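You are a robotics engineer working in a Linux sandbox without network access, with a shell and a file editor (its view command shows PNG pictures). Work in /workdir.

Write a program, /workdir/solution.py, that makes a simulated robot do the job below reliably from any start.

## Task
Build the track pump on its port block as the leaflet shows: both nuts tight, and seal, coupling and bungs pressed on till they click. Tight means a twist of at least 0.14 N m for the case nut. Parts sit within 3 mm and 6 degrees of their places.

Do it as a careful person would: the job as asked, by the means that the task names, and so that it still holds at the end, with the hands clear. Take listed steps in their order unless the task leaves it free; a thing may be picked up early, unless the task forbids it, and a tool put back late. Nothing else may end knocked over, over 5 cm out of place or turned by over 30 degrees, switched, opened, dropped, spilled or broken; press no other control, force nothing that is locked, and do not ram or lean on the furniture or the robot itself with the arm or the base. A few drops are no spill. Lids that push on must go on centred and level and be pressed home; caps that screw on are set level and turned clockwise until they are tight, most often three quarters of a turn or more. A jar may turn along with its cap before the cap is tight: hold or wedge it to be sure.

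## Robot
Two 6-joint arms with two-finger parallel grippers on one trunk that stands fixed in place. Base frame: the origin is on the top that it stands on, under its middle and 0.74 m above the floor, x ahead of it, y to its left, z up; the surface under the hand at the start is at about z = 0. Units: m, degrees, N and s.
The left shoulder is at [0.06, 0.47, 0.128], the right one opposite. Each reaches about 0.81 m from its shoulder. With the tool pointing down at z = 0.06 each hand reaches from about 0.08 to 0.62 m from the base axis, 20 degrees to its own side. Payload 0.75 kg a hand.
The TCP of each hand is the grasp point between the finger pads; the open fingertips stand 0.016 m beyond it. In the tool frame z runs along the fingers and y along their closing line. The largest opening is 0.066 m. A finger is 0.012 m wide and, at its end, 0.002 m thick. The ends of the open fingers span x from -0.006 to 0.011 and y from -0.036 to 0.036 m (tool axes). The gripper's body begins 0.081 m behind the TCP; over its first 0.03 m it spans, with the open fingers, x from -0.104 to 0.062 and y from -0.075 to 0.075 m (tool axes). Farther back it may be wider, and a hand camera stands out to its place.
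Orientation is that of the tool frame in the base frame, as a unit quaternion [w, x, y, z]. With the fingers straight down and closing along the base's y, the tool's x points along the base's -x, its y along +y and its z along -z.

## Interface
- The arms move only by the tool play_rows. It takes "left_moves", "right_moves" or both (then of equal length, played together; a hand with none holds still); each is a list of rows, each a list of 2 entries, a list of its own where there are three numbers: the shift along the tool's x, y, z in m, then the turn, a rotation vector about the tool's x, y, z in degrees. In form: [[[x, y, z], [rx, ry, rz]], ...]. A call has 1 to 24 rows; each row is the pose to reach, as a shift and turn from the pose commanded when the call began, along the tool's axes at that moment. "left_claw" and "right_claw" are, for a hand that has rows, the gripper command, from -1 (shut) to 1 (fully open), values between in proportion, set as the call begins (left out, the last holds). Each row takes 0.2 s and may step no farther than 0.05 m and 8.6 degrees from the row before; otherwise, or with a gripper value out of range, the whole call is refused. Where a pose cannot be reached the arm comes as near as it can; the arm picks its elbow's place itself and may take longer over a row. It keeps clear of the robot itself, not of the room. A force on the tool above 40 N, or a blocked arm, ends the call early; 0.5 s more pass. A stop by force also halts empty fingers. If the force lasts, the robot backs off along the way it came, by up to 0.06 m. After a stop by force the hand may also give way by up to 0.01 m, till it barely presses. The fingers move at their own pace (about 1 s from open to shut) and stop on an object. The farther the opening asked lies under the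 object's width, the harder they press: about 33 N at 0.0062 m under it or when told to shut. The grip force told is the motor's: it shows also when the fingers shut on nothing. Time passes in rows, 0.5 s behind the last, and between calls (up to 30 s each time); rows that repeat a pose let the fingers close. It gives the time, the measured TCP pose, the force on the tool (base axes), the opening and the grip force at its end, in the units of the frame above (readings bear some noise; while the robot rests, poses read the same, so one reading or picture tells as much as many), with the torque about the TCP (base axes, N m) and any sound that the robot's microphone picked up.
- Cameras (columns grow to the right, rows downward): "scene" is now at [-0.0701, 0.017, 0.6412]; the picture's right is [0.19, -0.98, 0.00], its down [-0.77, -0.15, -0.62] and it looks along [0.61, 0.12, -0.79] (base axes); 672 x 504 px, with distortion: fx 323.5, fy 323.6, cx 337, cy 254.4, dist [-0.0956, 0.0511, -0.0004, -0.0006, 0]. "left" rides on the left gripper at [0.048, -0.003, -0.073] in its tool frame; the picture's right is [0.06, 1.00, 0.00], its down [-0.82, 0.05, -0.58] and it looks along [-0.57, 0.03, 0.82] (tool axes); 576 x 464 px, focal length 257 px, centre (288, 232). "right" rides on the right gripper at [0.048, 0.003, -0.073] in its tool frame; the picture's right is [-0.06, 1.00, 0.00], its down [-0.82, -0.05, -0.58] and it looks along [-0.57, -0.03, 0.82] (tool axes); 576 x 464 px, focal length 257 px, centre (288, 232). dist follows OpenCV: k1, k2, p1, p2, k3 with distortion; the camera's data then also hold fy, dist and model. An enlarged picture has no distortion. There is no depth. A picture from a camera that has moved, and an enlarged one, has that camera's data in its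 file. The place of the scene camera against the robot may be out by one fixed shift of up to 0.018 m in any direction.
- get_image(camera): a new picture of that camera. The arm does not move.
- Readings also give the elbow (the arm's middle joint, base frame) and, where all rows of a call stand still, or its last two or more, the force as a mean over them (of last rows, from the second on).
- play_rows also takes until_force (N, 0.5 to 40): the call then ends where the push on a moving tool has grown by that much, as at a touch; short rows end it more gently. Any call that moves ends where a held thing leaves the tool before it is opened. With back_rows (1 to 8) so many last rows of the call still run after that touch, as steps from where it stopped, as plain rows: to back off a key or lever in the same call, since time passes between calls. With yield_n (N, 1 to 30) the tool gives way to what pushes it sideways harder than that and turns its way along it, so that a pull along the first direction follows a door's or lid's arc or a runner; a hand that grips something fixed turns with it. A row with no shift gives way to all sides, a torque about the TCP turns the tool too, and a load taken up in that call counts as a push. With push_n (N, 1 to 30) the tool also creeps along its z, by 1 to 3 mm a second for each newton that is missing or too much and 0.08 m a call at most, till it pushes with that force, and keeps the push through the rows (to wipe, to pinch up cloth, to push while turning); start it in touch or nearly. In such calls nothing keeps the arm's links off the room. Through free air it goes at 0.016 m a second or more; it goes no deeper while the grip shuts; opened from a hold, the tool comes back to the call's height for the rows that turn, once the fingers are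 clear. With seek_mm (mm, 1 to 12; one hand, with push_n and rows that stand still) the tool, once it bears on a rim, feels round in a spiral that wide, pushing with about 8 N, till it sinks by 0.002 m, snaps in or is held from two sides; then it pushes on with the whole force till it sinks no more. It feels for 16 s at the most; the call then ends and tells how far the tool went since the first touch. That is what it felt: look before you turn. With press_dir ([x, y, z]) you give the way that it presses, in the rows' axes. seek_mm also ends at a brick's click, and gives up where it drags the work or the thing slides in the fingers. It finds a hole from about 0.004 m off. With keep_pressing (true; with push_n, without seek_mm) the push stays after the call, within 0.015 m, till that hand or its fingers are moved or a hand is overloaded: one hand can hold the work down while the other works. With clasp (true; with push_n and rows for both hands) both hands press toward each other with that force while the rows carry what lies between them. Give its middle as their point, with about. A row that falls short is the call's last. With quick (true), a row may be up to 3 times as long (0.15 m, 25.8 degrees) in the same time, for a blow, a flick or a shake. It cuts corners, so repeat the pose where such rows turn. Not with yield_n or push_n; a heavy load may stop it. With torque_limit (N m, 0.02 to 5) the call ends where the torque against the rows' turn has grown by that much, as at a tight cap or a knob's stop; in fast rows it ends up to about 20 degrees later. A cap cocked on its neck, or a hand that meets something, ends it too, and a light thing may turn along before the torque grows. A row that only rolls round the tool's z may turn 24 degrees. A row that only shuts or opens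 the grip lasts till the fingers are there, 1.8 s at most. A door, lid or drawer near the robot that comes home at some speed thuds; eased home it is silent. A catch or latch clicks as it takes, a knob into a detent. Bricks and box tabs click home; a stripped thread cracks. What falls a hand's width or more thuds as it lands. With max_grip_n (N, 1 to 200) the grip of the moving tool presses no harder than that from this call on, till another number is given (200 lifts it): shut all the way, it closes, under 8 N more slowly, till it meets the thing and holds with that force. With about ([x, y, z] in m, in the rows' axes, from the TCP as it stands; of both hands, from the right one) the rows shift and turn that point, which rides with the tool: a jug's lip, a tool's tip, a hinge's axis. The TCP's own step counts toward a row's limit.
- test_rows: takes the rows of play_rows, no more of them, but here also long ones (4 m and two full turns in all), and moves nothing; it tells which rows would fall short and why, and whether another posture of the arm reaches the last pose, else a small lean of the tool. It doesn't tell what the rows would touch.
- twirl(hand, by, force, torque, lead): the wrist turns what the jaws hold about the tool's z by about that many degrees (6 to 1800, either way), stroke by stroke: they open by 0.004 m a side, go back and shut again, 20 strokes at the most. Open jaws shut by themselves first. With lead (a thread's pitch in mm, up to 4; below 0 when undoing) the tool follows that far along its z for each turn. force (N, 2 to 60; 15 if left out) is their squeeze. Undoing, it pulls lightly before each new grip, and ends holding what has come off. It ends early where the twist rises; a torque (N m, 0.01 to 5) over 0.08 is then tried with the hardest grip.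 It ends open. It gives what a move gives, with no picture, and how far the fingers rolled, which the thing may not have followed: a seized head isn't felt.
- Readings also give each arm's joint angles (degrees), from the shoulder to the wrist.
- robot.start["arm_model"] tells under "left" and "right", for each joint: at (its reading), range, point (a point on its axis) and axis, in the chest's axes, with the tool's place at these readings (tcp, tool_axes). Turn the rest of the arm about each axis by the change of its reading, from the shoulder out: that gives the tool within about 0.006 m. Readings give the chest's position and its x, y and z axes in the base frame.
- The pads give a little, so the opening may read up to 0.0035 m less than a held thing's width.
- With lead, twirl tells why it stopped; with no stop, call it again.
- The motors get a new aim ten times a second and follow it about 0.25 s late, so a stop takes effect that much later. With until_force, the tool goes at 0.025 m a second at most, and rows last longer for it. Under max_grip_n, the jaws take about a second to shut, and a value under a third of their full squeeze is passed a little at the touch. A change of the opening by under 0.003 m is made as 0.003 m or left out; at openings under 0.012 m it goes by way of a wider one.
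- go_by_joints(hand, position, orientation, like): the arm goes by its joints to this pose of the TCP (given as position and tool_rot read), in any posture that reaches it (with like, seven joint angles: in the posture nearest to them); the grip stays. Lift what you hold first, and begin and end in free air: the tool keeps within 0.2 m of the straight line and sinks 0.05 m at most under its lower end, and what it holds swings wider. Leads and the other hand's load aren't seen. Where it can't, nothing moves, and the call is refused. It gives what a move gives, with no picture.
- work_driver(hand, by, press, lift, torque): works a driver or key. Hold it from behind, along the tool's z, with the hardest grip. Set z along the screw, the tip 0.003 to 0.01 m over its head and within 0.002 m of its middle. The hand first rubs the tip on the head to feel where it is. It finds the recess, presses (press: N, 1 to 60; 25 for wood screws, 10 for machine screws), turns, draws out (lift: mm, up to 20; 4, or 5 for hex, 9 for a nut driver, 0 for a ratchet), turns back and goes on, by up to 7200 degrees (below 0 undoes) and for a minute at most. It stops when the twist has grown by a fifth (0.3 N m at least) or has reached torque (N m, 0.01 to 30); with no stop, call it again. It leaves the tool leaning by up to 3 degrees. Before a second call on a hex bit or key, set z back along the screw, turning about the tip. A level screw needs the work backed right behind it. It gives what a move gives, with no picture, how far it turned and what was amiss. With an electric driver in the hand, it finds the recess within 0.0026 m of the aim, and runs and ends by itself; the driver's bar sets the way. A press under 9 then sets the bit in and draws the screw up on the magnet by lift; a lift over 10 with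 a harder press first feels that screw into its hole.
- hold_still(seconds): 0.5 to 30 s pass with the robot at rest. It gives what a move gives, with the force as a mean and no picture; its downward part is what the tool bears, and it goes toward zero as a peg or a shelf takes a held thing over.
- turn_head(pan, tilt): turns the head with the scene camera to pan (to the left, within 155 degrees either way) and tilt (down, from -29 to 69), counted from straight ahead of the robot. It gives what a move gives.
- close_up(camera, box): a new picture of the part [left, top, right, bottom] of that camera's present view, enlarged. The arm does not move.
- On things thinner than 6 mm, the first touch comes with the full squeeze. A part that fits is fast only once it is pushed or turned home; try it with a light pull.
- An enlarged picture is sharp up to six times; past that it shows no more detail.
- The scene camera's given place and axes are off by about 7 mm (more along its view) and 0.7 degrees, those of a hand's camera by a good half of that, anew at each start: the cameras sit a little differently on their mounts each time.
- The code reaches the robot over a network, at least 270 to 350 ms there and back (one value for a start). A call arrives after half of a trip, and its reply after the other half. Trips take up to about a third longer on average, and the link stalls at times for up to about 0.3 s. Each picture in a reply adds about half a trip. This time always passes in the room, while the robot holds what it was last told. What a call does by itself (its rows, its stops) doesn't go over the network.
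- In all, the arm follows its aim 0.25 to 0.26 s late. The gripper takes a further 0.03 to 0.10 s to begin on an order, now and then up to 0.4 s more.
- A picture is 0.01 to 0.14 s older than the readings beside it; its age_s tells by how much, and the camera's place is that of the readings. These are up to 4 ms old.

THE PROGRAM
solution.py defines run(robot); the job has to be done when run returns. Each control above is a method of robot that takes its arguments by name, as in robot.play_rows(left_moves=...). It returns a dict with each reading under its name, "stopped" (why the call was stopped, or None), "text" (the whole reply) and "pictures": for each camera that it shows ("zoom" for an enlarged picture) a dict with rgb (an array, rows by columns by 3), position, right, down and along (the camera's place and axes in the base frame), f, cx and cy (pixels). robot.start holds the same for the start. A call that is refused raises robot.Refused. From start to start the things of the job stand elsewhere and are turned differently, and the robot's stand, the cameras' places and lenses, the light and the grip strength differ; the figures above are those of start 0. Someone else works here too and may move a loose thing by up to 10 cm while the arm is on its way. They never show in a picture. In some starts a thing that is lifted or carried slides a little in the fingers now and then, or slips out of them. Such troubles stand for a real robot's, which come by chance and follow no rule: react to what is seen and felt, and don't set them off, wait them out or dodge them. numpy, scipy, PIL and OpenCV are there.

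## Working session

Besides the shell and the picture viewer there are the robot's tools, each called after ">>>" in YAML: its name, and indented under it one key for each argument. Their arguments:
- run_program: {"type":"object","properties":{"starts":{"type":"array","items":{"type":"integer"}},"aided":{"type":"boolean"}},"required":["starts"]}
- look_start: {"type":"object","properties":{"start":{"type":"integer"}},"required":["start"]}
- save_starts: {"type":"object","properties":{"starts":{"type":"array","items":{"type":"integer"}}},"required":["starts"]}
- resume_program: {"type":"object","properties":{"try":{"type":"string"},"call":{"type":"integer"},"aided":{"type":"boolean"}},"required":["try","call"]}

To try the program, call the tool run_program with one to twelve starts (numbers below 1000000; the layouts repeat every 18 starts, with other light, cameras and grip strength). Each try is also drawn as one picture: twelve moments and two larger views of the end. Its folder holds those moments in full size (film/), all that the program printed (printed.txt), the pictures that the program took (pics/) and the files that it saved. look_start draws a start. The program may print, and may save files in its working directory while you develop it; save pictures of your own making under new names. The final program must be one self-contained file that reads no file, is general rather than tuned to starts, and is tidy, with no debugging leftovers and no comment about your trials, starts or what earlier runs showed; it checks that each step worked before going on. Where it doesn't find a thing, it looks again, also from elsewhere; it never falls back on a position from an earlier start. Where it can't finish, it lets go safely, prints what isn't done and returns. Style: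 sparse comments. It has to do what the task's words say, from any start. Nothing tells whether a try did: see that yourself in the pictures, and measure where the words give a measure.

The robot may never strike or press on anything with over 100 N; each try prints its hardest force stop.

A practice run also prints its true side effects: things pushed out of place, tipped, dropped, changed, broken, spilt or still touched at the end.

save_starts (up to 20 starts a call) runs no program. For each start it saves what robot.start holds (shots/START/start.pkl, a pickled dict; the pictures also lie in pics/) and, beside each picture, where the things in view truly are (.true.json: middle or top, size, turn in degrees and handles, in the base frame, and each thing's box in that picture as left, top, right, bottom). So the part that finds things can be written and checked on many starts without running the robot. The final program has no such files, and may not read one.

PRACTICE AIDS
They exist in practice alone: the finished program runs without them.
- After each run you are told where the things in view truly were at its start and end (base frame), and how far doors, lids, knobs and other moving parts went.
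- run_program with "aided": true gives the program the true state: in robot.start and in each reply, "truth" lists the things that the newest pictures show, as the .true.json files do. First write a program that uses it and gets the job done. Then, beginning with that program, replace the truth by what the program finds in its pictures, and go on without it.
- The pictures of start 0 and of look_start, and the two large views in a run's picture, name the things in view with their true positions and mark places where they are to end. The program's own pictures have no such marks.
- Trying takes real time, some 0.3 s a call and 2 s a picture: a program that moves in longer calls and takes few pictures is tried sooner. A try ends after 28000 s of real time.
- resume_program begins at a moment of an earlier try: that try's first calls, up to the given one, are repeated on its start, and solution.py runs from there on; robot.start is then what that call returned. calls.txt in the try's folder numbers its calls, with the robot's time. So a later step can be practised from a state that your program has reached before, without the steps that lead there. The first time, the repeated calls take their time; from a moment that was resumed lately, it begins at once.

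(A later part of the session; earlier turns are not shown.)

```bash
cd /workdir && cat src/k_pump.py
```

```text
# ---------------------------------------------------------------- building the pump

# Heights of a part's foot: at home, at its lowest in the fingers, at the first touch.
# Most force: to try the entry, while it is held, on its top. Last, the opening of the fingertips that press on its top.
Seating = collections.namedtuple("Seating", "home held entry probe push most opening")
SEATINGS = {
    PLATE: Seating(30, 34.5, 36.8, 0, 0, 8, 40),
    BARREL: Seating(36, 36, 36.8, 0, 0, 8, 50),
    PISTON: Seating(44, 58, 78, 12, 16, 32, 0),
    SHAFT: Seating(14, 14, 78, 4, 16, 16, 0),
    BEARING: Seating(86, 86, 157, 4, 12, 12, 36),
    CASE: Seating(30, 30, 157, 0, 12, 12, 34),
    NUT: Seating(111, 118, 118.7, 0, 0, 0, 21),
    SEAL: Seating(126, 131, 157, 4, 12, 32, 21),
    COUPLING: Seating(141, 145, 157, 8, 8, 32, 18),
    BUNG: Seating(19, 23, 28, 8, 8, 32, 0),
}
KEYED, CLICKING = (CASE, COUPLING), (SEAL, COUPLING, BUNG)
# A leaning hand gives way sideways when it pushes hard, and gets little hold on a flat nut.
MOST_LEAN = {PISTON: 15, NUT: 15}
# Shifts and turns to try where a part does not go in.
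NUDGES = [(0, 0, 0), (0, 0, 0), (1.5, 0, 2), (-1.5, 0, -2), (0, 1.5, -2), (0, -1.5, 2), (0, 0, 4), (0, 0, -4),
          (2, 2, 0), (-2, -2, 0), (-2, 2, 0), (2, -2, 0)]
TIGHT, TURN_PER_MM = 0.25, 288


def pressing_spots(part):
    if part.shape is COUPLING:
        return [part.pose @ pose(jaw @ [-5.6, 0, COUPLING.height], jaw @ rot_z(turn)) for jaw in JAWS for turn in (0, 180)]
    return [pose(part.top, rot_z(turn)) for turn in range(0, 360, 15)]


class Pump(Workplace):
    def __init__(self, robot):
        super().__init__(robot)
        self.built = {}

    def steps(self):
        """The leaflet's steps: the part, and its place in the frame of the thing that it goes by."""
        yield PLATE, self.block, pose()
        yield BARREL, self.block, pose()
        for bore in BORES:
            yield PISTON, self.built[BARREL], pose(bore)
        yield SHAFT, self.built[BARREL], pose()
        yield BEARING, self.built[BARREL], pose()
        yield CASE, self.block, pose(R=rot_z(90))
        for stud in STUDS:
            yield NUT, self.built[CASE], pose(rot_z(90) @ stud)
        yield SEAL, self.built[CASE], pose()
        yield COUPLING, self.block, pose(R=rot_z(-90))
        for port in PORTS:
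            yield BUNG, self.block, pose(port)

    def build(self):
        self.prepare()
        for shape, base, place in self.steps():
            self.fit(shape, base, place)

    def fit(self, shape, base, place):
        """Carries out a step; after any trouble it looks where things are, and goes on from there."""
        arm = None
        for other in self.arms:
            other.clicked = False
        for attempts_left in range(5, -1, -1):
            try:
                return self.finish(arm or self.bring(shape, base, place))
            except Trouble:
                if not attempts_left:
                    raise
            self.let_go()
            arm = (self.entered or self.missing()[shape]) and self.look_at_seat(shape, base.pose @ place)
            if not arm:
                self.survey()
                if self.missing()[shape] == self.wanted[shape]:
                    raise Trouble("the %s is not in sight" % shape.name)

    def look_at_seat(self, shape, seat):
        """Looks whether a part is on its way in, anywhere between its entry and its home; returns the arm that saw it."""
        seating = SEATINGS[shape]
        way = seating.entry - seating.home
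        self.entered = Thing(shape, at_height(seat, seating.entry))
        arm, tool = self.touching_pose(self.arms, pressing_spots(self.entered), 40, 25)
        self.approach(arm, raised(tool, 25), 40)
        seen = self.locate(arm, Thing(shape, at_height(seat, seating.home + way / 2)), 2.5, 30, way / 2 + 1)
        self.entered = Thing(shape, at_height(seat, seen.pose[2, 3])) if seen.support > 0.5 else None
        return self.entered and arm

    def fetch(self, shape, goal):
        """Picks up a part in a grasp that suits the goal, if need be by way of a handier place; returns the goal."""
        arms = sorted(self.arms, key=lambda arm: norm(goal[:3, 3] - SHOULDER[arm.side]))
        leans = [lean for lean in LEANS if abs(lean) <= MOST_LEAN.get(shape, 90)]
        if shape is NUT:
            arms = [arm for arm in arms if self.screwing_lean(arm, goal[:3, 3]) <= self.screwing_lean(arms[0], goal[:3, 3])]

        def plan(part, origin, best=Plan(np.inf)):
            if tilt_of(part.pose) > 45:
                return best
            rise = SEATINGS[shape].entry + 22 - goal[2, 3]
            return plan_grasp(part, goal, rise, arms, leans, self.obstacles(origin), shape in KEYED, best)

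        for relays_left in (2, 1, 0):
            parts = [part for part in self.loose if part.shape is shape]
            if not parts:
                raise Trouble("the %s is not in sight" % shape.name)
            best = functools.reduce(lambda best, part: plan(part, part, best), parts, Plan(np.inf))
            relay = self.plan_relay(parts, arms[0]) if best.cost > 10 and relays_left and shape is not SHAFT else Plan(np.inf)
            if relay.cost > 60 or relay.cost + plan(Thing(shape, relay.goal), relay.part).cost + 3 > best.cost:
                break
            self.pick(relay)
            self.set_down(relay.goal)
        if best.cost > 70:
            raise Trouble("no grasp suits the %s" % shape.name)
        self.pick(best)
        return best.goal

    def bring(self, shape, base, place):
        """Takes a part to its place, as far as the fingers can hold it; returns the arm."""
        seating = SEATINGS[shape]
        goal = home = self.fetch(shape, at_height(base.pose @ place, seating.held))
        hold = self.hold
        self.travel(hold.arm, hold.tool_for(at_height(goal, seating.entry + 22)))
        hold.look()
        seen = self.locate(hold.arm, base, 2)
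        if seen.support > 0.45 and seen.count > 20 and norm(seen.pose[:2, 3] - base.place[:2]) < 3.5:
            goal = at_height(pose(apply(seen.pose @ inverse(base.pose), goal[:3, 3]), goal[:3, :3]), seating.held)
            if shape is PISTON:
                base.pose = pose(base.place, rot_z(bearing(seen.pose[:3, 0])))
                home = pose(apply(base.pose, place[:3, 3]))
        self.insert(goal)
        self.entered = Thing(shape, at_height(home, seating.held))
        if shape is not NUT:
            self.release()
        return hold.arm

    def insert(self, goal):
        hold, seating = self.hold, SEATINGS[self.hold.shape]
        height, enough = seating.entry, seating.entry - 9 if hold.shape is PISTON else seating.held + 2.5
        for x, y, turn in NUDGES:
            aim = goal @ pose([x, y, 0], rot_z(turn * (hold.shape in KEYED)))
            hold.settle(at_height(aim, height + 3))
            if seating.entry - seating.held < 5:
                hold.arm.press(hold.tool_for(raised(aim, -2)), hold.grip[:3, 3], 0 if hold.shape is NUT else 2)
                return
            if hold.lower(at_height(aim, min(seating.entry, height + 3) - 5.5), seating.probe) < 2.2 or height < seating.entry - 3:
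                if seating.held + hold.lower(aim, seating.push) < enough:
                    return
            height = min(hold.thing.place[2], seating.entry)
            hold.arm.ease_off()
            hold.look()
        raise Trouble("the %s does not go in" % hold.shape.name)

    def finish(self, arm):
        shape, seating = self.entered.shape, SEATINGS[self.entered.shape]
        part = Thing(shape, at_height(self.entered.pose, seating.home))
        if shape is NUT:
            arm = self.screw(arm, part.place)
        elif self.entered.place[2] > seating.home + 2 or shape in CLICKING + (PISTON,):
            arm = self.press_home(part)
        if shape is PISTON:
            self.built[BARREL].shape = FILLED_BARREL[8 - self.wanted[PISTON]]
        else:
            seen = self.locate(arm, part, 3, 12 if shape in KEYED else 30)
            if seen.support < 0.3 or norm(seen.pose[:2, 3] - part.place[:2]) > 3:
                raise Trouble("the %s does not sit in its place" % shape.name)
            if shape is BARREL:
                part.pose = pose(part.place, rot_z(bearing(seen.pose[:3, 0])))
            self.built[shape] = part
            self.fixed.append(part)
        self.entered = None
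        self.wanted[shape] -= 1

    def press_home(self, part):
        """Presses on a part's top with the fingertips, and feels or hears whether it is home; returns the arm."""
        seating = SEATINGS[part.shape]
        way = min(seating.entry, self.entered.place[2] + 20) + 3 - seating.home
        arm, tool = self.touching_pose(self.arms, pressing_spots(part), seating.opening, way + 10)
        tip = lowest_tip(tool)
        self.approach(arm, raised(tool, way + 10), seating.opening)
        arm.settle(raised(tool, way), tip, 1.0)
        arm.clicked = any(other.clicked for other in self.arms)
        arm.lower(tool, tip, seating.most, part.shape in CLICKING and not arm.clicked)
        if part.shape not in CLICKING and arm.miss(tool, tip)[2] < 2:
            arm.press(raised(tool, -2), tip, min(arm.push + 6, seating.most))
        left = arm.miss(tool, tip)[2]
        arm.ease_off()
        arm.slide(arm.above(tool, way + 10))
        if not (arm.clicked if part.shape in CLICKING else -5 < left < 1.5):
            raise Trouble("the %s is not home" % part.shape.name)
        return arm

    def screwing_pose(self, arm, spot, lean, roll=0.0):
        """The fingertips' middle is at the spot, and the last joint at the given roll."""
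        tool = pose(spot, hand_turn(bearing(spot - SHOULDER[arm.side]), lean)) @ pose(-UP * 16)
        joints = arm.calibration.joints(tool)
        return tool if joints is None else tool @ pose(R=rot_z(roll - joints[5]))

    def screwing_lean(self, arm, spot):
        for lean in range(30):
            joints = arm.calibration.joints(raised(self.screwing_pose(arm, spot, lean), 8))
            if joint_margin(joints) > 7:
                return lean
        return 30

    def grip_nut(self, arm, spot, roll, seated):
        """Takes the nut on its stud; too wide a grip has caught the flange, too narrow a one the bare stud."""
        lean = self.screwing_lean(arm, spot)
        for _ in range(4):
            tool = self.screwing_pose(arm, spot, lean, roll)
            arm.settle(tool, UP * 16, 0.9)
            if seated:
                arm.press(raised(tool, -1), UP * 16, 1)
            arm.set_opening(0, 4)
            if 10 < arm.opening < 15.5:
                return
            spot, seated = spot + UP * (1.5 if arm.opening > 10 else -2), False
            arm.set_opening(SEATINGS[NUT].opening)
        arm.slide(arm.above(arm.tool, 20))
        raise Trouble("the nut is not on its stud")

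    def stroke(self, arm, free):
        """Turns the gripped nut, in small steps beyond the turn that is known to be free; tells whether it is tight."""
        for _ in range(25):
            start = arm.joints[5]
            if start > 152 or arm.opening < 10:
                break
            arm.roll(min(24 + free if free > 0 else 24 if arm.twist < 0.09 else 9, 160 - start), torque_limit=0.3)
            if arm.twist > TIGHT:
                return True
            free = 0 if arm.stopped else free - (arm.joints[5] - start)
        return False

    def screw(self, arm, home):
        """Turns the nut down till two grips in a row find it tight; returns the arm."""
        seating, turned, tight_grips = SEATINGS[NUT], 0.0, 0
        gripped = self.hold and not self.hold.lost and angle_between(self.hold.grip[:3, 2], -UP) < 3
        if not self.hold:
            arm = min(self.arms, key=lambda arm: norm(home - SHOULDER[arm.side]))
            turned = np.clip(seating.entry + 1.5 - self.entered.place[2], 0, 7) * TURN_PER_MM
            tool = self.screwing_pose(arm, home, self.screwing_lean(arm, home) + 3, 155)
            self.approach(arm, arm.above(tool, 20), seating.opening)
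        self.hold = None
        while tight_grips < 2 and turned < 12.5 * TURN_PER_MM:
            if not gripped:
                arm.set_opening(seating.opening)
                arm.roll(-60 * min((arm.joints[5] + 160) // 60, 2 if tight_grips else 5))
                height = max(5 - turned / TURN_PER_MM, 0)
                self.grip_nut(arm, home + UP * height, arm.joints[5], height == 0)
            gripped, start = False, arm.joints[5]
            tight_grips = tight_grips + 1 if self.stroke(arm, 6 * TURN_PER_MM - turned) else 0
            turned += max(arm.joints[5] - start, 20)
        arm.set_opening(seating.opening)
        arm.slide(raised(self.screwing_pose(arm, home, self.screwing_lean(arm, home) + 4, arm.joints[5]), 20))
        if tight_grips < 2:
            raise Trouble("the nut does not come tight")
        return arm

    def let_go(self):
        """Sets down what is held, and lifts the hand clear."""
        hold = self.hold
        if hold and not hold.lost:
            try:
                if norm(hold.thing.place[:2] - self.block.place[:2]) < 80:
                    hold.arm.slide(hold.arm.above(hold.arm.tool, max(SEATINGS[hold.shape].entry + 15 - hold.thing.place[2], 0)))
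                part = hold.thing
                spot = self.free_places(part, [hold.arm])[0][:3, 3]
                turn = bearing(spot - SHOULDER[hold.arm.side]) - bearing(part.place - SHOULDER[hold.arm.side])
                self.set_down(pose(spot, rot_z(turn) @ rot_onto(part.pose[:3, 2], UP) @ part.pose[:3, :3]))
            except Trouble:
                if self.hold and not hold.lost:
                    hold.arm.lower(raised(hold.arm.tool, -hold.thing.corners[:, 2].min()), hold.grip[:3, 3], 0)
        if self.hold:
            self.release()
```

```bash
cd /workdir && cat src/j_workplace.py src/i_hands.py
```

```text
# ---------------------------------------------------------------- the workplace

PARTS = [CASE, BARREL, PLATE, SHAFT, BEARING, COUPLING, BUNG, BUNG, SEAL] + [PISTON] * 7 + [NUT] * 2
# Views of the block for calibration: lean, sway, roll, distance.
BLOCK_VIEWS = [(10, 0, 0, 290), (25, 15, -50, 290), (15, -15, -100, 290), (30, 0, -140, 300), (45, -10, -20, 380),
               (20, 15, 60, 280), (25, -15, 110, 290), (10, 0, 150, 280), (5, 10, 20, 250)]
# Views of the table from a hand: the turn toward the other arm, and the distance from the shoulder.
TABLE_VIEWS = [(45, 420), (15, 420), (75, 420), (60, 230), (0, 230)]


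class Workplace:
    """What is known about the table, and the handling of things on it."""

    def __init__(self, robot):
        self.robot, self.scene = robot, Camera(robot, "scene")
        self.arms = [Arm(robot, side) for side in SIDES]
        self.fixed = [Thing(POST, pose())] + [Thing(ARM_FOOT, pose(SHOULDER[side] * [1, 1, 0])) for side in SIDES]
        self.loose, self.wanted = [], collections.Counter(PARTS)
        self.block, self.scene_pose, self.hold, self.entered = None, None, None, None

    def obstacles(self, *left_out):
        return [thing for thing in self.fixed + self.loose + [self.entered] if thing and thing not in left_out]

    def travel(self, arm, tool):
        """The joints' friction can pass for a force and stop the arm, which then goes on more slowly."""
        hold = self.hold if self.hold and self.hold.arm is arm else None
        for pace in (30, 12, 6):
            load = hold and Thing(hold.shape, hold.grip)
            arrived = arm.follow(route(arm, arm.joints_for(tool), self.obstacles(), arm.opening, load), pace)
            if hold:
                hold.check()
            if arrived:
                return
        raise Trouble("the %s arm is stopped on its way" % arm.side)

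    def rest_pose(self, arm):
        return pose(SHOULDER[arm.side] + [290, 0, 150], DOWN)

    def park(self, *arms):
        for arm in arms:
            if norm(arm.miss(self.rest_pose(arm), np.zeros(3))) > 40:
                self.travel(arm, self.rest_pose(arm))

    def approach(self, arm, tool, opening):
        """Brings an empty hand to a pose, once the other one is out of its way."""
        self.park(*[other for other in self.arms if other is not arm])
        if abs(arm.opening - opening) > 3:
            arm.set_opening(opening, 2)
        self.travel(arm, tool)

    def prepare(self):
        for arm in self.arms:
            arm.take_up(arm.joints_for(self.rest_pose(arm)))
        self.robot.turn_head(pan=0, tilt=58)
        views = self.find_block()
        finder = Finder(views, TABLE, self.fixed)
        for stance in FIXTURES:
            self.fixed += finder.fixture(stance)
        self.take_stock(finder)
        for arm in self.arms:
            self.calibrate(arm)
            self.feel_fingertips(arm)
        self.search_from_hands()

    def find_block(self):
        """Finds the block, which then tells where the scene camera truly is."""
        for _ in range(3):
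            views = self.scene.tiles(self.scene.whole().pose, TABLE, 4)
            finder = Finder(views, TABLE, self.fixed)
            fits = [sight_block(finder.view, T, 3) for _, T in finder.candidates(BLOCK_STANCE, 3)]
            fit = max(fits, key=lambda fit: fit.support, default=None)
            if fit and fit.support > 0.5:
                self.block = Thing(BLOCK, pose(fit.pose[:3, 3] * [1, 1, 0], rot_z(bearing(fit.pose[:3, 0]))))
                self.fixed.append(self.block)
                self.scene_pose = self.block.pose @ inverse(fit.pose) @ views[0].pose
                for view in views:
                    view.pose = self.scene_pose
                return views
        raise Trouble("the port block is not in sight")

    def missing(self):
        return self.wanted - collections.Counter(part.shape for part in self.loose + [self.entered] if part)

    def take_stock(self, finder):
        for shape, count in self.missing().items():
            self.loose += finder.parts(shape, count)
        for part in self.loose:
            if part.shape is SHAFT and tilt_of(part.pose) < 10 and all(thing.shape is not SHAFT_STAND for thing in self.fixed):
                self.fixed.append(Thing(SHAFT_STAND, pose(part.place * [1, 1, 0])))

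    def search_from_hands(self):
        for (turn, distance), arm in itertools.product(TABLE_VIEWS, self.arms):
            if not self.missing():
                break
            azimuth = -turn * np.sign(SHOULDER[arm.side][1])
            tool = pose(SHOULDER[arm.side] + rot_z(azimuth) @ [distance, 0, 130], hand_turn(azimuth, 0))
            self.approach(arm, tool, FULL_OPENING)
            middle = (SHOULDER[arm.side] + rot_z(azimuth) @ [distance + 110, 0, 0])[:2, None]
            area = middle + [-300, 300]
            self.take_stock(Finder(arm.scan(area), area, self.obstacles()))

    def survey(self):
        """Finds the loose parts anew."""
        self.park(*self.arms)
        views = self.scene.tiles(self.scene_pose, TABLE, 4)
        for view in views:
            view.pose = self.scene_pose
        self.loose = []
        self.take_stock(Finder(views, TABLE, self.obstacles()))
        self.search_from_hands()

    def calibrate(self, arm):
        middle = apply(self.block.pose, UP * BLOCK_TOP)
        azimuth = bearing(middle - SHOULDER[arm.side])
        for lean, sway, roll, distance in BLOCK_VIEWS:
            for more in range(0, 35, 5):
                R = rot_z(azimuth) @ rot_y(-lean - more) @ rot([sway, 0, 0]) @ rot_z(roll) @ DOWN
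                tool = pose(middle - R @ (np.array([-0.25, 0, 0.968]) * distance + arm.calibration.mount[:3, 3]), R)
                if posture_cost(arm, tool, 5) < 10 and clearance(hand_points(tool, FULL_OPENING), self.obstacles(), 30) > 28:
                    self.approach(arm, tool, FULL_OPENING)
                    view = arm.look()
                    fit = sight_block(view, self.block.pose, 8 if len(arm.calibration.sightings) < 2 else 2.5)
                    if fit.support > 0.6 and fit.count > 150:
                        arm.calibration.add(view, fit, self.block.pose)
                    break
        if len(arm.calibration.sightings) < 4:
            raise Trouble("the %s hand's camera did not find the block" % arm.side)

    def touching_pose(self, arms, spots, opening, rise):
        """The arm and the most upright free pose for the fingertips to touch one of the spots, along its x."""
        options = []
        for arm, spot, lean in itertools.product(arms, spots, (0, 3, 6, 10, 15, 20, 25, 30, 40)):
            tool = spot @ pose(R=hand_turn(0, lean))
            tool = tool @ pose(-lowest_tip(tool))
            cost = posture_cost(arm, tool, rise) + lean / 2
            if cost < np.inf:
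                options.append((cost + np.abs(arm.calibration.joints(tool) - arm.joints).max() / 40, arm, tool))
        best, best_cost, obstacles = None, 80, self.obstacles(self.entered)
        for cost, arm, tool in sorted(options, key=lambda option: option[0]):
            if cost < best_cost:
                cost += crowding(arm, raised(tool, 8), opening, obstacles)
                best, best_cost = ((arm, tool), cost) if cost < best_cost else (best, best_cost)
        if best is None:
            raise Trouble("no hand has room there")
        return best

    def feel_fingertips(self, arm):
        """Touches the block once, to learn how far the fingertips reach beyond the camera."""
        spots = [self.block.pose @ pose([-56, 0, BLOCK_TOP], rot_z(turn)) for turn in range(0, 360, 15)]
        _, tool = self.touching_pose([arm], spots, 12, 30)
        self.approach(arm, raised(tool, 12), 12)
        arm.press(raised(tool, -2), FINGERTIP, 3)
        arm.calibration.add_touch(arm.joints, lowest_tip(arm.tool), BLOCK_TOP)
        arm.slide(raised(tool, 15))

    def locate(self, arm, thing, doubt, turn_doubt=12, height_doubt=0.0):
        """Fits a thing whose pose is roughly known in a close picture from the hand."""
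        corners = np.vstack([thing.corners + UP * way * height_doubt for way in (1, -1)])
        view = arm.look(corners, 6 + doubt * 1.5)
        view.blockers += [other for other in self.obstacles(thing, self.entered) if norm(other.place - thing.place) < 200
                          and other.corners[:, 2].max() > corners[:, 2].min() + 1]
        view.blockers += [self.hold.thing] if self.hold else []
        frame, free = pose(thing.top), thing.shape.period > 0 or tilt_of(thing.pose) > 45
        starts = [twisted(thing.pose, frame, np.r_[0, 0, turn, 0, 0, rise])
                  for turn in span(turn_doubt * free, 3) for rise in span(height_doubt, 2)]
        found, _ = search(view, thing.shape, starts, frame, grid([0], [0], [0], span(doubt, 0.7), span(doubt, 0.7), [0]), 0.7)
        frame = pose(Thing(thing.shape, found).top)
        return Fit(view, thing.shape, found, frame, [0.2, 0.2, 10 if free else 0.01, 5, 5, 1.5], 1.2 * view.pixels_per_mm(frame[:3, 3]))

    def pick(self, plan):
        part, arm = plan.part, plan.arm
        _, depth, weight = GRIPS[part.shape]
        self.approach(arm, arm.above(part.pose @ plan.grip, depth + 28), plan.opening)
        fit = self.locate(arm, part, 10)
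        if fit.support < 0.4:
            raise Trouble("the %s is not where it was" % part.shape.name)
        part.pose = fit.pose
        tool = part.pose @ plan.grip
        arm.settle(raised(tool, max(depth + 3, 8)), FINGERTIP, 1.3, 2)
        arm.slide(tool, FINGERTIP, 5)
        arm.lower(tool, FINGERTIP, 0)
        arm.set_opening(0, 6)
        self.hold = Hold(arm, part)
        self.loose.remove(part)
        self.hold.check()
        arm.load = weight
        arm.slide(arm.above(arm.tool, 45 if part.shape is SHAFT else 25))
        self.hold.check()
        self.hold.look()

    def release(self):
        arm, (width, depth, _) = self.hold.arm, GRIPS[self.hold.shape]
        tool, arm.load, self.hold = arm.tool, 0, None
        arm.ease_off()
        arm.set_opening(min(width + 7, FULL_OPENING), 4)
        arm.slide(arm.above(tool, depth + 24))

    def set_down(self, goal):
        hold = self.hold
        self.travel(hold.arm, hold.tool_for(raised(goal, 25)))
        hold.look()
        hold.settle(raised(goal, 6))
        hold.lower(raised(goal, -1.5), 0)
        self.loose.append(Thing(hold.shape, goal))
        self.release()

    def free_places(self, part, arms):
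        """Places on the table with room all round, the handiest for the arms first."""
        places = grid(range(150, 480, 25), range(-330, 340, 25), [0])
        obstacles = self.obstacles(part)

        def cost(place):
            room = clearance(place + grid([0], [0], [3, 20]), obstacles, 120.0) - part.shape.radius
            distances = [norm((place - SHOULDER[arm.side])[:2]) for arm in arms]
            return 3 * max(0, 70 - room) + sum(max(0, far - 480, 330 - far) for far in distances) + norm(place - part.place) / 20

        return [pose(place) for place in sorted(places, key=cost)]

    def plan_relay(self, parts, taker):
        """The best plan to stand one of the parts up at a place where the taker reaches it well."""
        best = Plan(np.inf)
        for arm in self.arms:
            for goal, part in itertools.product(self.free_places(parts[0], {arm, taker})[:2], parts):
                best = plan_grasp(part, goal, 25, [arm], LEANS + (-50, 60, -60, 70), self.obstacles(part), best=best)
        return best


# ---------------------------------------------------------------- grasps

FINGERTIP = np.array([2.3, 0.0, 16.0])
# For each part: its width in the fingers, how far below its top the fingertips reach, and its weight in newtons.
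GRIPS = {PLATE: (58, 4, 0), BARREL: (58, 20, 5), PISTON: (12, 10, 0), SHAFT: (15, 20, 2), BEARING: (56, 9, 2),
         CASE: (42, 16, 4), NUT: (13, 5, 0), SEAL: (30, 5, 0), COUPLING: (34, 22, 0), BUNG: (24, 11, 0)}
LEANS = (0, 5, 10, -10, 15, 20, -20, 25, 30, -30, 40, -40, 50)


def hand_turn(azimuth, lean):
    return rot_z(azimuth) @ rot_y(-lean) @ DOWN


def lowest_tip(tool):
    """The point of the shut fingers' ends that touches a level face first."""
    return FINGERTIP - [np.clip(tool[2, 0] * 100, -5, 5), 0, 0]


def grasp(part, azimuth, lean):
    """The tool's pose in the frame of the part that it holds."""
    depth = GRIPS[part.shape][1]
    pad = min(depth, 10) / 2
    height = part.shape.height - depth + pad * np.cos(np.radians(lean)) + 5 * abs(np.sin(np.radians(lean)))
    grip = pose(UP * height, hand_turn(azimuth, lean)) @ pose(UP * pad - FINGERTIP * [part.shape is not NUT, 1, 1])
    tool = part.pose @ grip
    return inverse(part.pose) @ raised(tool, max(0, part.corners[:, 2].min() + 1 - apply(tool, lowest_tip(tool))[2]))


def posture_cost(arm, tool, rise):
    joints, lifted = arm.calibration.joints(tool), arm.calibration.joints(raised(tool, rise))
    margin = min(joint_margin(joints), joint_margin(lifted))
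    if margin < 0:
        return np.inf
    return 0.5 * max(0, 12 - margin) + 0.3 * max(0, 55 - lifted[2]) + (abs(joints[5]) + abs(joints[3])) / 60


def crowding(arm, tool, opening, obstacles):
    points = hand_points(tool, opening)
    room = min(clearance(points, obstacles, 8.0), link_clearance(arm, arm.calibration.joints(tool), obstacles),
               points[:, 2].min() + 7)
    return 1.5 * (8 - room) + 6 * max(0, 2 - room)


Plan = collections.namedtuple("Plan", "cost part arm grip opening goal", defaults=[None] * 5)


def plan_grasp(part, goal, rise, arms, leans, obstacles, keyed=False, best=Plan(np.inf)):
    """The best arm and grasp that suit both the part's place and its goal, which it may reach turned unless keyed."""
    width = GRIPS[part.shape][0]
    azimuths = range(30, 360, 60) if part.shape is NUT else range(0, 360, 15)

    @functools.cache
    def crowding_at_goal(arm, azimuth, lean, turned):
        return crowding(arm, goal @ pose(R=rot_z(turned - azimuth)) @ grasp(part, azimuth, lean), width + 4, obstacles)

    for lean, arm in itertools.product(leans, arms):
        base = abs(lean) / 4 + norm(part.place - SHOULDER[arm.side]) / 400
        if base >= best.cost:
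            continue
        grips = {azimuth: grasp(part, azimuth, lean) for azimuth in azimuths}
        starts = sorted((base + posture_cost(arm, part.pose @ grip, 25), azimuth) for azimuth, grip in grips.items()
                        if abs((part.pose @ grip)[2, 1]) < 0.15)
        if not starts:
            continue
        first = starts[0][1]
        ends = sorted((posture_cost(arm, goal @ pose(R=rot_z(turned - first)) @ grips[first], rise), turned)
                      for turned in range(0, 360, 15))
        for cost, azimuth in starts:
            if cost + ends[0][0] >= best.cost:
                break
            cost, opening = min((cost + crowding(arm, part.pose @ grips[azimuth], opening, obstacles) + (14 - gap) / 2, opening)
                                for gap in (14, 7) for opening in [min(width + gap, FULL_OPENING)])
            for more, turned in ends:
                if cost + more < best.cost and not (keyed and abs(wrap(turned - azimuth, part.shape.period)) > 1):
                    total = cost + more + crowding_at_goal(arm, first, lean, turned)
                    if total < best.cost:
                        best = Plan(total, part, arm, grips[azimuth], opening, goal @ pose(R=rot_z(turned - azimuth)))
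    return best


def at_height(T, z):
    return raised(T, z - T[2, 3])


class Hold:
    """A part in the fingers; grip is its pose in the tool's frame."""

    def __init__(self, arm, part):
        grip = inverse(arm.tool) @ part.pose
        self.arm, self.shape, self.opening = arm, part.shape, arm.opening
        self.grip = pose(grip[:3, 3] * [1, 0, 1], rot_onto(grip[:3, 2], grip[:3, 2] * [1, 0, 1]) @ grip[:3, :3])

    @property
    def thing(self):
        return Thing(self.shape, self.arm.tool @ self.grip)

    @property
    def lost(self):
        return not -3.5 < self.arm.opening - GRIPS[self.shape][0] < 2.5

    def check(self):
        if self.lost:
            raise Trouble("the %s is not in the fingers" % self.shape.name)

    def tool_for(self, T):
        return T @ inverse(self.grip)

    def look(self):
        """Measures how the part sits in the fingers."""
        view = self.arm.look(self.thing.corners, 14)
        tool = self.arm.calibration.tool(view.joints)
        start, frame = tool @ self.grip, tool @ pose(FINGERTIP - UP * 4)
        spread, scale = [0.2, 3, 0.5, 2, 0.5, 2], view.pixels_per_mm(frame[:3, 3])
        fit = Fit(view, self.shape, start, frame, spread, 0.3 * scale)
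        for turn, shift, step in ((6, 3, 0.5), (21, 8, 1.0)):
            if fit.support < 0.7:
                starts = [twisted(start, frame, np.r_[0, angle, 0, 0, 0, 0]) for angle in span(turn, turn / 7 + 1)]
                twists = grid([0], [0], [0], span(shift, step), span(1, step), span(shift * 1.3, step * 1.5))
                found, _ = search(view, self.shape, starts, frame, twists, step)
                other = Fit(view, self.shape, found, frame, spread, 1.2 * step * scale)
                fit = other if other.support > max(fit.support + 0.08 * step, 0.55) else fit
        self.grip = inverse(tool) @ fit.pose
        return fit

    def settle(self, T):
        self.arm.settle(self.tool_for(T), self.grip[:3, 3])
        self.check()

    def lower(self, T, most):
        left = self.arm.lower(self.tool_for(T), self.grip[:3, 3], most)
        self.check()
        return left
```

```bash
cd /workdir && cat src/g_room.py src/h_finding.py src/z_run.py
```

```text
# ---------------------------------------------------------------- keeping clear

POST = Shape("camera post", [drum(56, 0, 20), Solid(spokes(12) * 44, spokes(12) * 30 + [-140, 0, 560])])
ARM_FOOT = Shape("arm foot", [drum(112, 0, 25), drum(62, 0, 150), box((-200, 0), (-55, 55), (0, 75))])


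def hand_points(tool, opening):
    return np.vstack([apply(tool, PALM.skin)] + [apply(f.pose, f.shape.skin) for f in fingers_at(tool, opening)])


def clearance(points, obstacles, limit):
    low, high = points.min(0) - limit, points.max(0) + limit
    near = [thing for thing in obstacles if np.all(thing.place - thing.shape.extent < high)
            and np.all(thing.place + thing.shape.extent > low)]
    return min([limit] + [thing.gap(points, limit) for thing in near])


def link_clearance(arm, joints, obstacles):
    q = joints + arm.calibration.offsets
    elbow = SHOULDER[arm.side] + rot_z(q[0]) @ rot_y(q[1]) @ UPPER_ARM
    wrist = apply(arm.calibration.tool(joints), [0, 0, -HAND])
    spine = np.vstack([np.linspace(SHOULDER[arm.side], elbow, 12)[5:], np.linspace(elbow, wrist, 16)])
    return min(clearance(spine, obstacles, 80.0), spine[:, 2].min()) - 40


def route(arm, goal, obstacles, opening, load=None):
    """Joint positions that lead over everything to the goal; load is the held thing, placed in the tool's frame."""
    points = hand_points(np.eye(4), opening)[::3]
    if load is not None:
        points = np.vstack([points, apply(load.pose, load.shape.skin[::2])])

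    def room_at(joints):
        moved = apply(arm.calibration.tool(joints), points)
        return min(clearance(moved, obstacles, 25.0), moved[:, 2].min(), link_clearance(arm, joints, obstacles))

    def over(joints, height):
        tool = arm.calibration.tool(joints)
        rise = max(height - apply(tool, points)[:, 2].min(), 0)
        inward = unit((SHOULDER[arm.side] - tool[:3, 3]) * [1, 1, 0])
        steps = []
        for share in (0.33, 0.67, 1.0):
            place = tool[:3, 3] + UP * rise * share
            options = (arm.calibration.joints(pose(place + inward * max(k - 10, 0) * 10, rot(np.cross(UP, inward) * min(k, 10) * 3)
                                                   @ tool[:3, :3])) for k in range(50))
            steps.append(next((q for q in options if joint_margin(q) > min(10, joint_margin(joints) - 1)
                               and q[2] > min(50, joints[2] + 6 * share * (rise > 0) - 1)), joints))
        return steps

    ends = [(end, arm.calibration.tool(end)[:3, 3], room_at(end)) for end in (arm.joints, goal)]
    best, best_room = None, -np.inf
    for height in (0, 70, 105, 140, 175, 215, 260):
        waypoints = [arm.joints] + over(arm.joints, height) + over(goal, height)[::-1] + [goal]
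        waypoints = [b for a, b in zip([np.inf] + waypoints, waypoints) if np.abs(b - a).max() > 1e-3]
        spare = np.inf
        for joints in (q for a, b in zip(waypoints, waypoints[1:]) for q in arm.rows_between(a, b, 20.0)):
            place = arm.calibration.tool(joints)[:3, 3]
            wanted = min([18.0] + [room - 2 + 0.15 * norm(place - end) for _, end, room in ends])
            spare = min(spare, room_at(joints) - wanted)
            if spare < best_room:
                break
        if spare > best_room:
            best, best_room = waypoints[1:] or [goal], spare
        if spare >= 0:
            break
    if best_room < -8:
        raise Trouble("no free way for the %s arm" % arm.side)
    return best


# ---------------------------------------------------------------- finding things

TABLE = np.array([[-70.0, 800.0], [-700.0, 700.0]])
LEAST_MERIT = 0.12

# Colours against the mat's: least and most brightness, redness, blueness, tolerance.
MAT = (-9, 9, 0, 0, 0.10)
PALE = (-0.05, 9, 0.19, 0.16, 0.12)
DARK = (-9, -0.1, 0.18, 0.19, 0.12)
STEEL = (-9, -0.1, 0.13, 0.08, 0.09)
BLUE = (-9, 0.2, 0.06, 0.23, 0.08)
BRASS = (-9, 9, 0.30, -0.48, 0.26)
BROWN = (-9, 9, 0.66, -0.03, 0.2)
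RED = (-9, 9, 1.25, 0.14, 0.5)
WOOD = (-9, 9, 0.37, -0.07, 0.11)


def plan_view(views, area, scale=1.3):
    """Joins pictures from one place into one that looks straight down, with so many pixels to a millimetre."""
    eye, size = views[0].eye, np.int32((area[:, 1] - area[:, 0]) * scale)
    cy, cx = (area[:, 1] - eye[:2]) * scale
    lens = np.array([[0, -1, -(cx - 0.5) / eye[2] / scale], [-1, 0, -(cy - 0.5) / eye[2] / scale], [0, 0, -1 / eye[2] / scale]])
    rgb = np.zeros((*size, 3), np.uint8)
    for view in views:
        rays = view.pose[:3, :3] @ [[1, 0, -view.centre[0]], [0, 1, -view.centre[1]], [0, 0, view.focal]]
        cv2.warpPerspective(view.rgb, lens @ rays, rgb.shape[1::-1], rgb, borderMode=cv2.BORDER_TRANSPARENT)
    return View(dict(rgb=rgb, f=eye[2] * scale, cx=cx, cy=cy, position=eye / 1000, right=[0, -1, 0], down=[-1, 0, 0], along=-UP))


def tones(image):
    """Brightness, redness and blueness against those of the mat."""
    r, g, b = np.moveaxis(np.log(image + 10), -1, 0)
    tone = np.stack([np.log(image.max(-1) + 10), r - g, b - g], axis=-1)
    some = tone[::4, ::4][image[::4, ::4].any(-1)]
    greyness = some[:, 1:].max(1)
    mat = np.median(some[greyness <= np.percentile(greyness, 20)], axis=0)
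    return tone - np.median(some[np.abs(some - mat)[:, 1:].max(1) < 0.09], axis=0)


def likeness(tone, colour):
    least, most, red, blue, tolerance = colour
    near = np.clip(1.5 - np.hypot(tone[..., 1] - red, tone[..., 2] - blue) / tolerance, 0, 1)
    return near * np.clip(np.minimum(tone[..., 0] - least, most - tone[..., 0]) * 5 + 0.5, 0, 1)


def patch(x, y, z):
    return grid(np.arange(x[0], x[1] + 0.1, 1.5), np.arange(y[0], y[1] + 0.1, 1.5), [z])


def ring(inner, outer, z):
    points = grid(span(outer, 0.7), span(outer, 0.7), [z])
    radius = np.hypot(points[:, 0], points[:, 1])
    return points[(radius >= inner) & (radius <= outer)]


def both_sides(points):
    return np.vstack([points, points * [-1, -1, 1]])


def around(places, radius):
    return np.vstack([ring(0, radius, 0) + place for place in places])


class Stance:
    """A way for a shape to rest; it is known by level patches that have or lack a colour."""

    def __init__(self, shape, has, lacks, turns=(0,), cell=1.0, rest=np.eye(4)):
        self.shape, self.turns, self.cell, self.rest = shape, turns, cell, rest
        self.marks = [(colour, points, True) for colour, points in has] + [(colour, points, False) for colour, points in lacks]


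def lying(shape, middle):
    """The pose of a round part on its side, with its top toward x and the given height over the origin."""
    return pose([-middle, 0, shape.radius], rot_y(90))


BLOCK_STANCE = Stance(BLOCK, [(BLUE, np.vstack([patch((-68, -36), (-30, 30), 28), both_sides(patch((14, 38), (40, 66), 28))])),
                              (DARK, both_sides(patch((-24, 24), (84, 96), 5)))],
                      [(BLUE, np.vstack([patch((54, 70), (-66, 66), 28), patch((-112, -96), (-66, 66), 28)]))], range(0, 360, 4), 3)
FIXTURES = [
    Stance(LEAFLET, [(PALE, patch((0, 6), (-195, 195), 5)), (MAT, patch((-14, -7), (-195, 195), 0))],
           [(PALE, np.vstack([patch((0, 12), y, 5) for y in ((-235, -215), (215, 235))]))], range(0, 360, 2), 4),
    Stance(RACK, [(PALE, patch((-41, 41), (-85, 85), 22)), (PALE, both_sides(patch((-38, 38), (90, 100), 5)))],
           [(PALE, both_sides(patch((47, 56), (-100, 100), 11))), (PALE, both_sides(patch((-40, 40), (106, 114), 3)))], range(0, 180, 3), 2),
    Stance(SPANNER, [(WOOD, both_sides(patch((10, 24), (-54, 54), 5)))],
           [(WOOD, both_sides(patch((30, 38), (-54, 54), 3))), (WOOD, patch((-3, 3), (-70, 70), 20))], range(0, 180, 6), 2),
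    Stance(PLATE_REST, [(WOOD, np.vstack([both_sides(patch((25, 35), (-28, 28), 5))]))],
           [(WOOD, both_sides(patch((-35, 35), (34, 42), 3))), (MAT, patch((-35, 35), (-28, 28), 5))], range(0, 180, 10), 2),
]
STANCES = [
    Stance(CASE, [(PALE, ring(16, 20, 101)), (PALE, both_sides(patch((36, 47), (-13, 13), 81))), (PALE, both_sides(patch((60, 64), (-5, 5), 81)))],
           [(PALE, around([[54, 0, 81], [-54, 0, 81], [0, 0, 95]], 3))], range(0, 180, 4), 2),
    Stance(BARREL, [(PALE, np.vstack([ring(9, 12, 42), ring(26, 27.5, 42)]))],
           [(PALE, around(BORES + UP * 42, 4)), (PALE, ring(0, 5, 42))], range(0, 51, 6), 1.5),
    Stance(PLATE, [(BRASS, ring(23, 27, 22)), (BRASS, ring(10, 15, 22))], [(BRASS, ring(33, 37, 20))], rest=pose(UP * 16)),
    Stance(PLATE, [(BRASS, ring(23, 27, 6)), (BRASS, ring(10, 15, 6))], [(BRASS, ring(33, 37, 4)), (WOOD, ring(34, 38, 0))]),
    Stance(SHAFT, [(PALE, ring(0, 4, 148)), (STEEL, ring(0, 4, 105)), (STEEL, ring(0, 4, 75)), (PALE, ring(12, 18, 40))], [],
           rest=pose(UP * 5)),
    Stance(BEARING, [(DARK, ring(11, 26, 12))], [(DARK, ring(33, 37, 6))], cell=1.5),
    Stance(COUPLING, [(DARK, ring(0, 15, 20)), (DARK, ring(0, 13, 3))], [(DARK, ring(26, 30, 14))], cell=1.5),
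    Stance(BUNG, [(RED, ring(0, 10, 24))], [(RED, ring(17, 20, 20))]),
    Stance(SEAL, [(BROWN, ring(9, 14, 11))], [(BROWN, ring(19, 22, 8))]),
    Stance(PISTON, [(BRASS, ring(0, 4, 42))], [(BRASS, ring(10, 12, 39))]),
    Stance(PISTON, [(BRASS, patch((-2, 2), (-4, 4), 9))], [(BRASS, ring(10, 12, 7)), (MAT, patch((-34, -7), (-3, 3), 10))],
           range(0, 360, 10), rest=lying(PISTON, 38)),
    Stance(NUT, [(PALE, ring(4.8, 6.3, 6))], [(PALE, ring(0, 2.5, 6)), (PALE, ring(10.5, 12.5, 4))]),
]


class Finder:
    """Finds things on the table in pictures from one place."""

    def __init__(self, views, area, known):
        self.area, self.view = area, plan_view(views, area)
        self.view.blockers = views[0].blockers + list(known)
        self.tone = tones(self.view.image)
        self.likeness = functools.cache(lambda colour: likeness(self.tone, colour).astype(np.float32))

    def candidates(self, stance, count):
        """Free places at which the stance's colours match best, with their scores."""
        xs, ys = [np.arange(low, high, stance.cell) for low, high in self.area]
        places = np.stack([*np.meshgrid(xs, ys, indexing="ij"), np.zeros((len(xs), len(ys)))], axis=-1)
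        layers = [sample(cv2.GaussianBlur(self.likeness(colour), (0, 0), 0.5 * stance.cell),
                         self.view.project(places + UP * points[0, 2])) for colour, points, _ in stance.marks]
        best, best_turn = np.zeros((2, len(xs), len(ys)), np.float32)
        for turn in stance.turns:
            score = 1.0
            for layer, (_, points, has) in zip(layers, stance.marks):
                cells = np.round((points @ rot_z(turn).T)[:, :2] / stance.cell).astype(int)
                reach = np.abs(cells).max(0)
                kernel = np.zeros(2 * reach + 1, np.float32)
                np.add.at(kernel, tuple((cells + reach).T), 1 / len(cells))
                share = cv2.filter2D(layer, -1, kernel, borderType=cv2.BORDER_CONSTANT)
                score = score * (share if has else 1 - share)
            best, best_turn = np.maximum(best, score), np.where(score > best, turn, best_turn)
        found = []
        for _ in range(count + 40):
            cell = np.unravel_index(best.argmax(), best.shape)
            if best[cell] < 0.08 or len(found) == count:
                break
            T = pose(places[cell], rot_z(best_turn[cell]))
            in_sight = self.view.shows(apply(T, stance.marks[0][1][::7] + UP * 3)).mean() > 0.4
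            if in_sight and self.is_free(Thing(stance.shape, T @ stance.rest)):
                found.append((float(best[cell]), T @ stance.rest))
            cv2.circle(best, (int(cell[1]), int(cell[0])), int(max(stance.shape.radius * 0.8, 9) / stance.cell), 0, -1)
        return found

    def is_free(self, thing):
        """Whether it takes neither the room of a known thing nor, in the picture, the top of one of its kind."""
        skin = apply(thing.pose, thing.shape.skin[::2])
        upper = skin[skin[:, 2] >= skin[:, 2].mean()]
        tops = [self.view.project(other.top) for other in self.view.blockers if other.shape is thing.shape]
        apart = 1.5 * thing.shape.radius * self.view.pixels_per_mm(thing.top)
        return clearance(upper, self.view.blockers, 5) > -3 and all(norm(top - self.view.project(thing.top)) > apart for top in tops)

    def examine(self, stance, T):
        """How well the edges match near this pose, and where."""
        shape = stance.shape
        frame = pose(apply(T @ inverse(stance.rest), stance.marks[0][1].mean(0)))
        half = shape.period / 2 if len(stance.turns) == 1 else stance.turns.step
        starts = [twisted(T, frame, np.r_[0, 0, turn, 0, 0, 0]) for turn in span(half, min(half / 3, 8) or 1)]
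        found, score = search(self.view, shape, starts, frame, grid([0], [0], [0], span(4, 0.8), span(4, 0.8), [0]), 0.8)
        fit = Fit(self.view, shape, found, frame, [0.1, 0.1, 5 if half else 0.01, 3, 3, 0.1], 2.0)
        return score * fit.support, fit.pose

    def fixture(self, stance):
        found = [Thing(stance.shape, T) for _, T in self.candidates(stance, 1)]
        self.view.blockers += found
        return found

    def parts(self, shape, count):
        options = []
        for stance in STANCES:
            if stance.shape is shape:
                for colour_match, T in self.candidates(stance, count + 4):
                    edge_match, T = self.examine(stance, T)
                    options.append((colour_match * edge_match, Thing(shape, T)))
        found = []
        for merit, thing in sorted(options, key=lambda option: -option[0]):
            if merit > LEAST_MERIT and len(found) < count and self.is_free(thing):
                found.append(thing)
                self.view.blockers.append(thing)
        return found


def run(robot):
    pump = Pump(robot)
    try:
        pump.build()
    except (Trouble, robot.Refused) as trouble:
        print("Stopped:", trouble)
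        print("Not done:", ", ".join("%d x %s" % (count, shape.name) for shape, count in pump.wanted.items() if count))
    try:
        pump.let_go()
        pump.park(*pump.arms)
    except (Trouble, robot.Refused) as trouble:
        print("The hands are not clear:", trouble)
```

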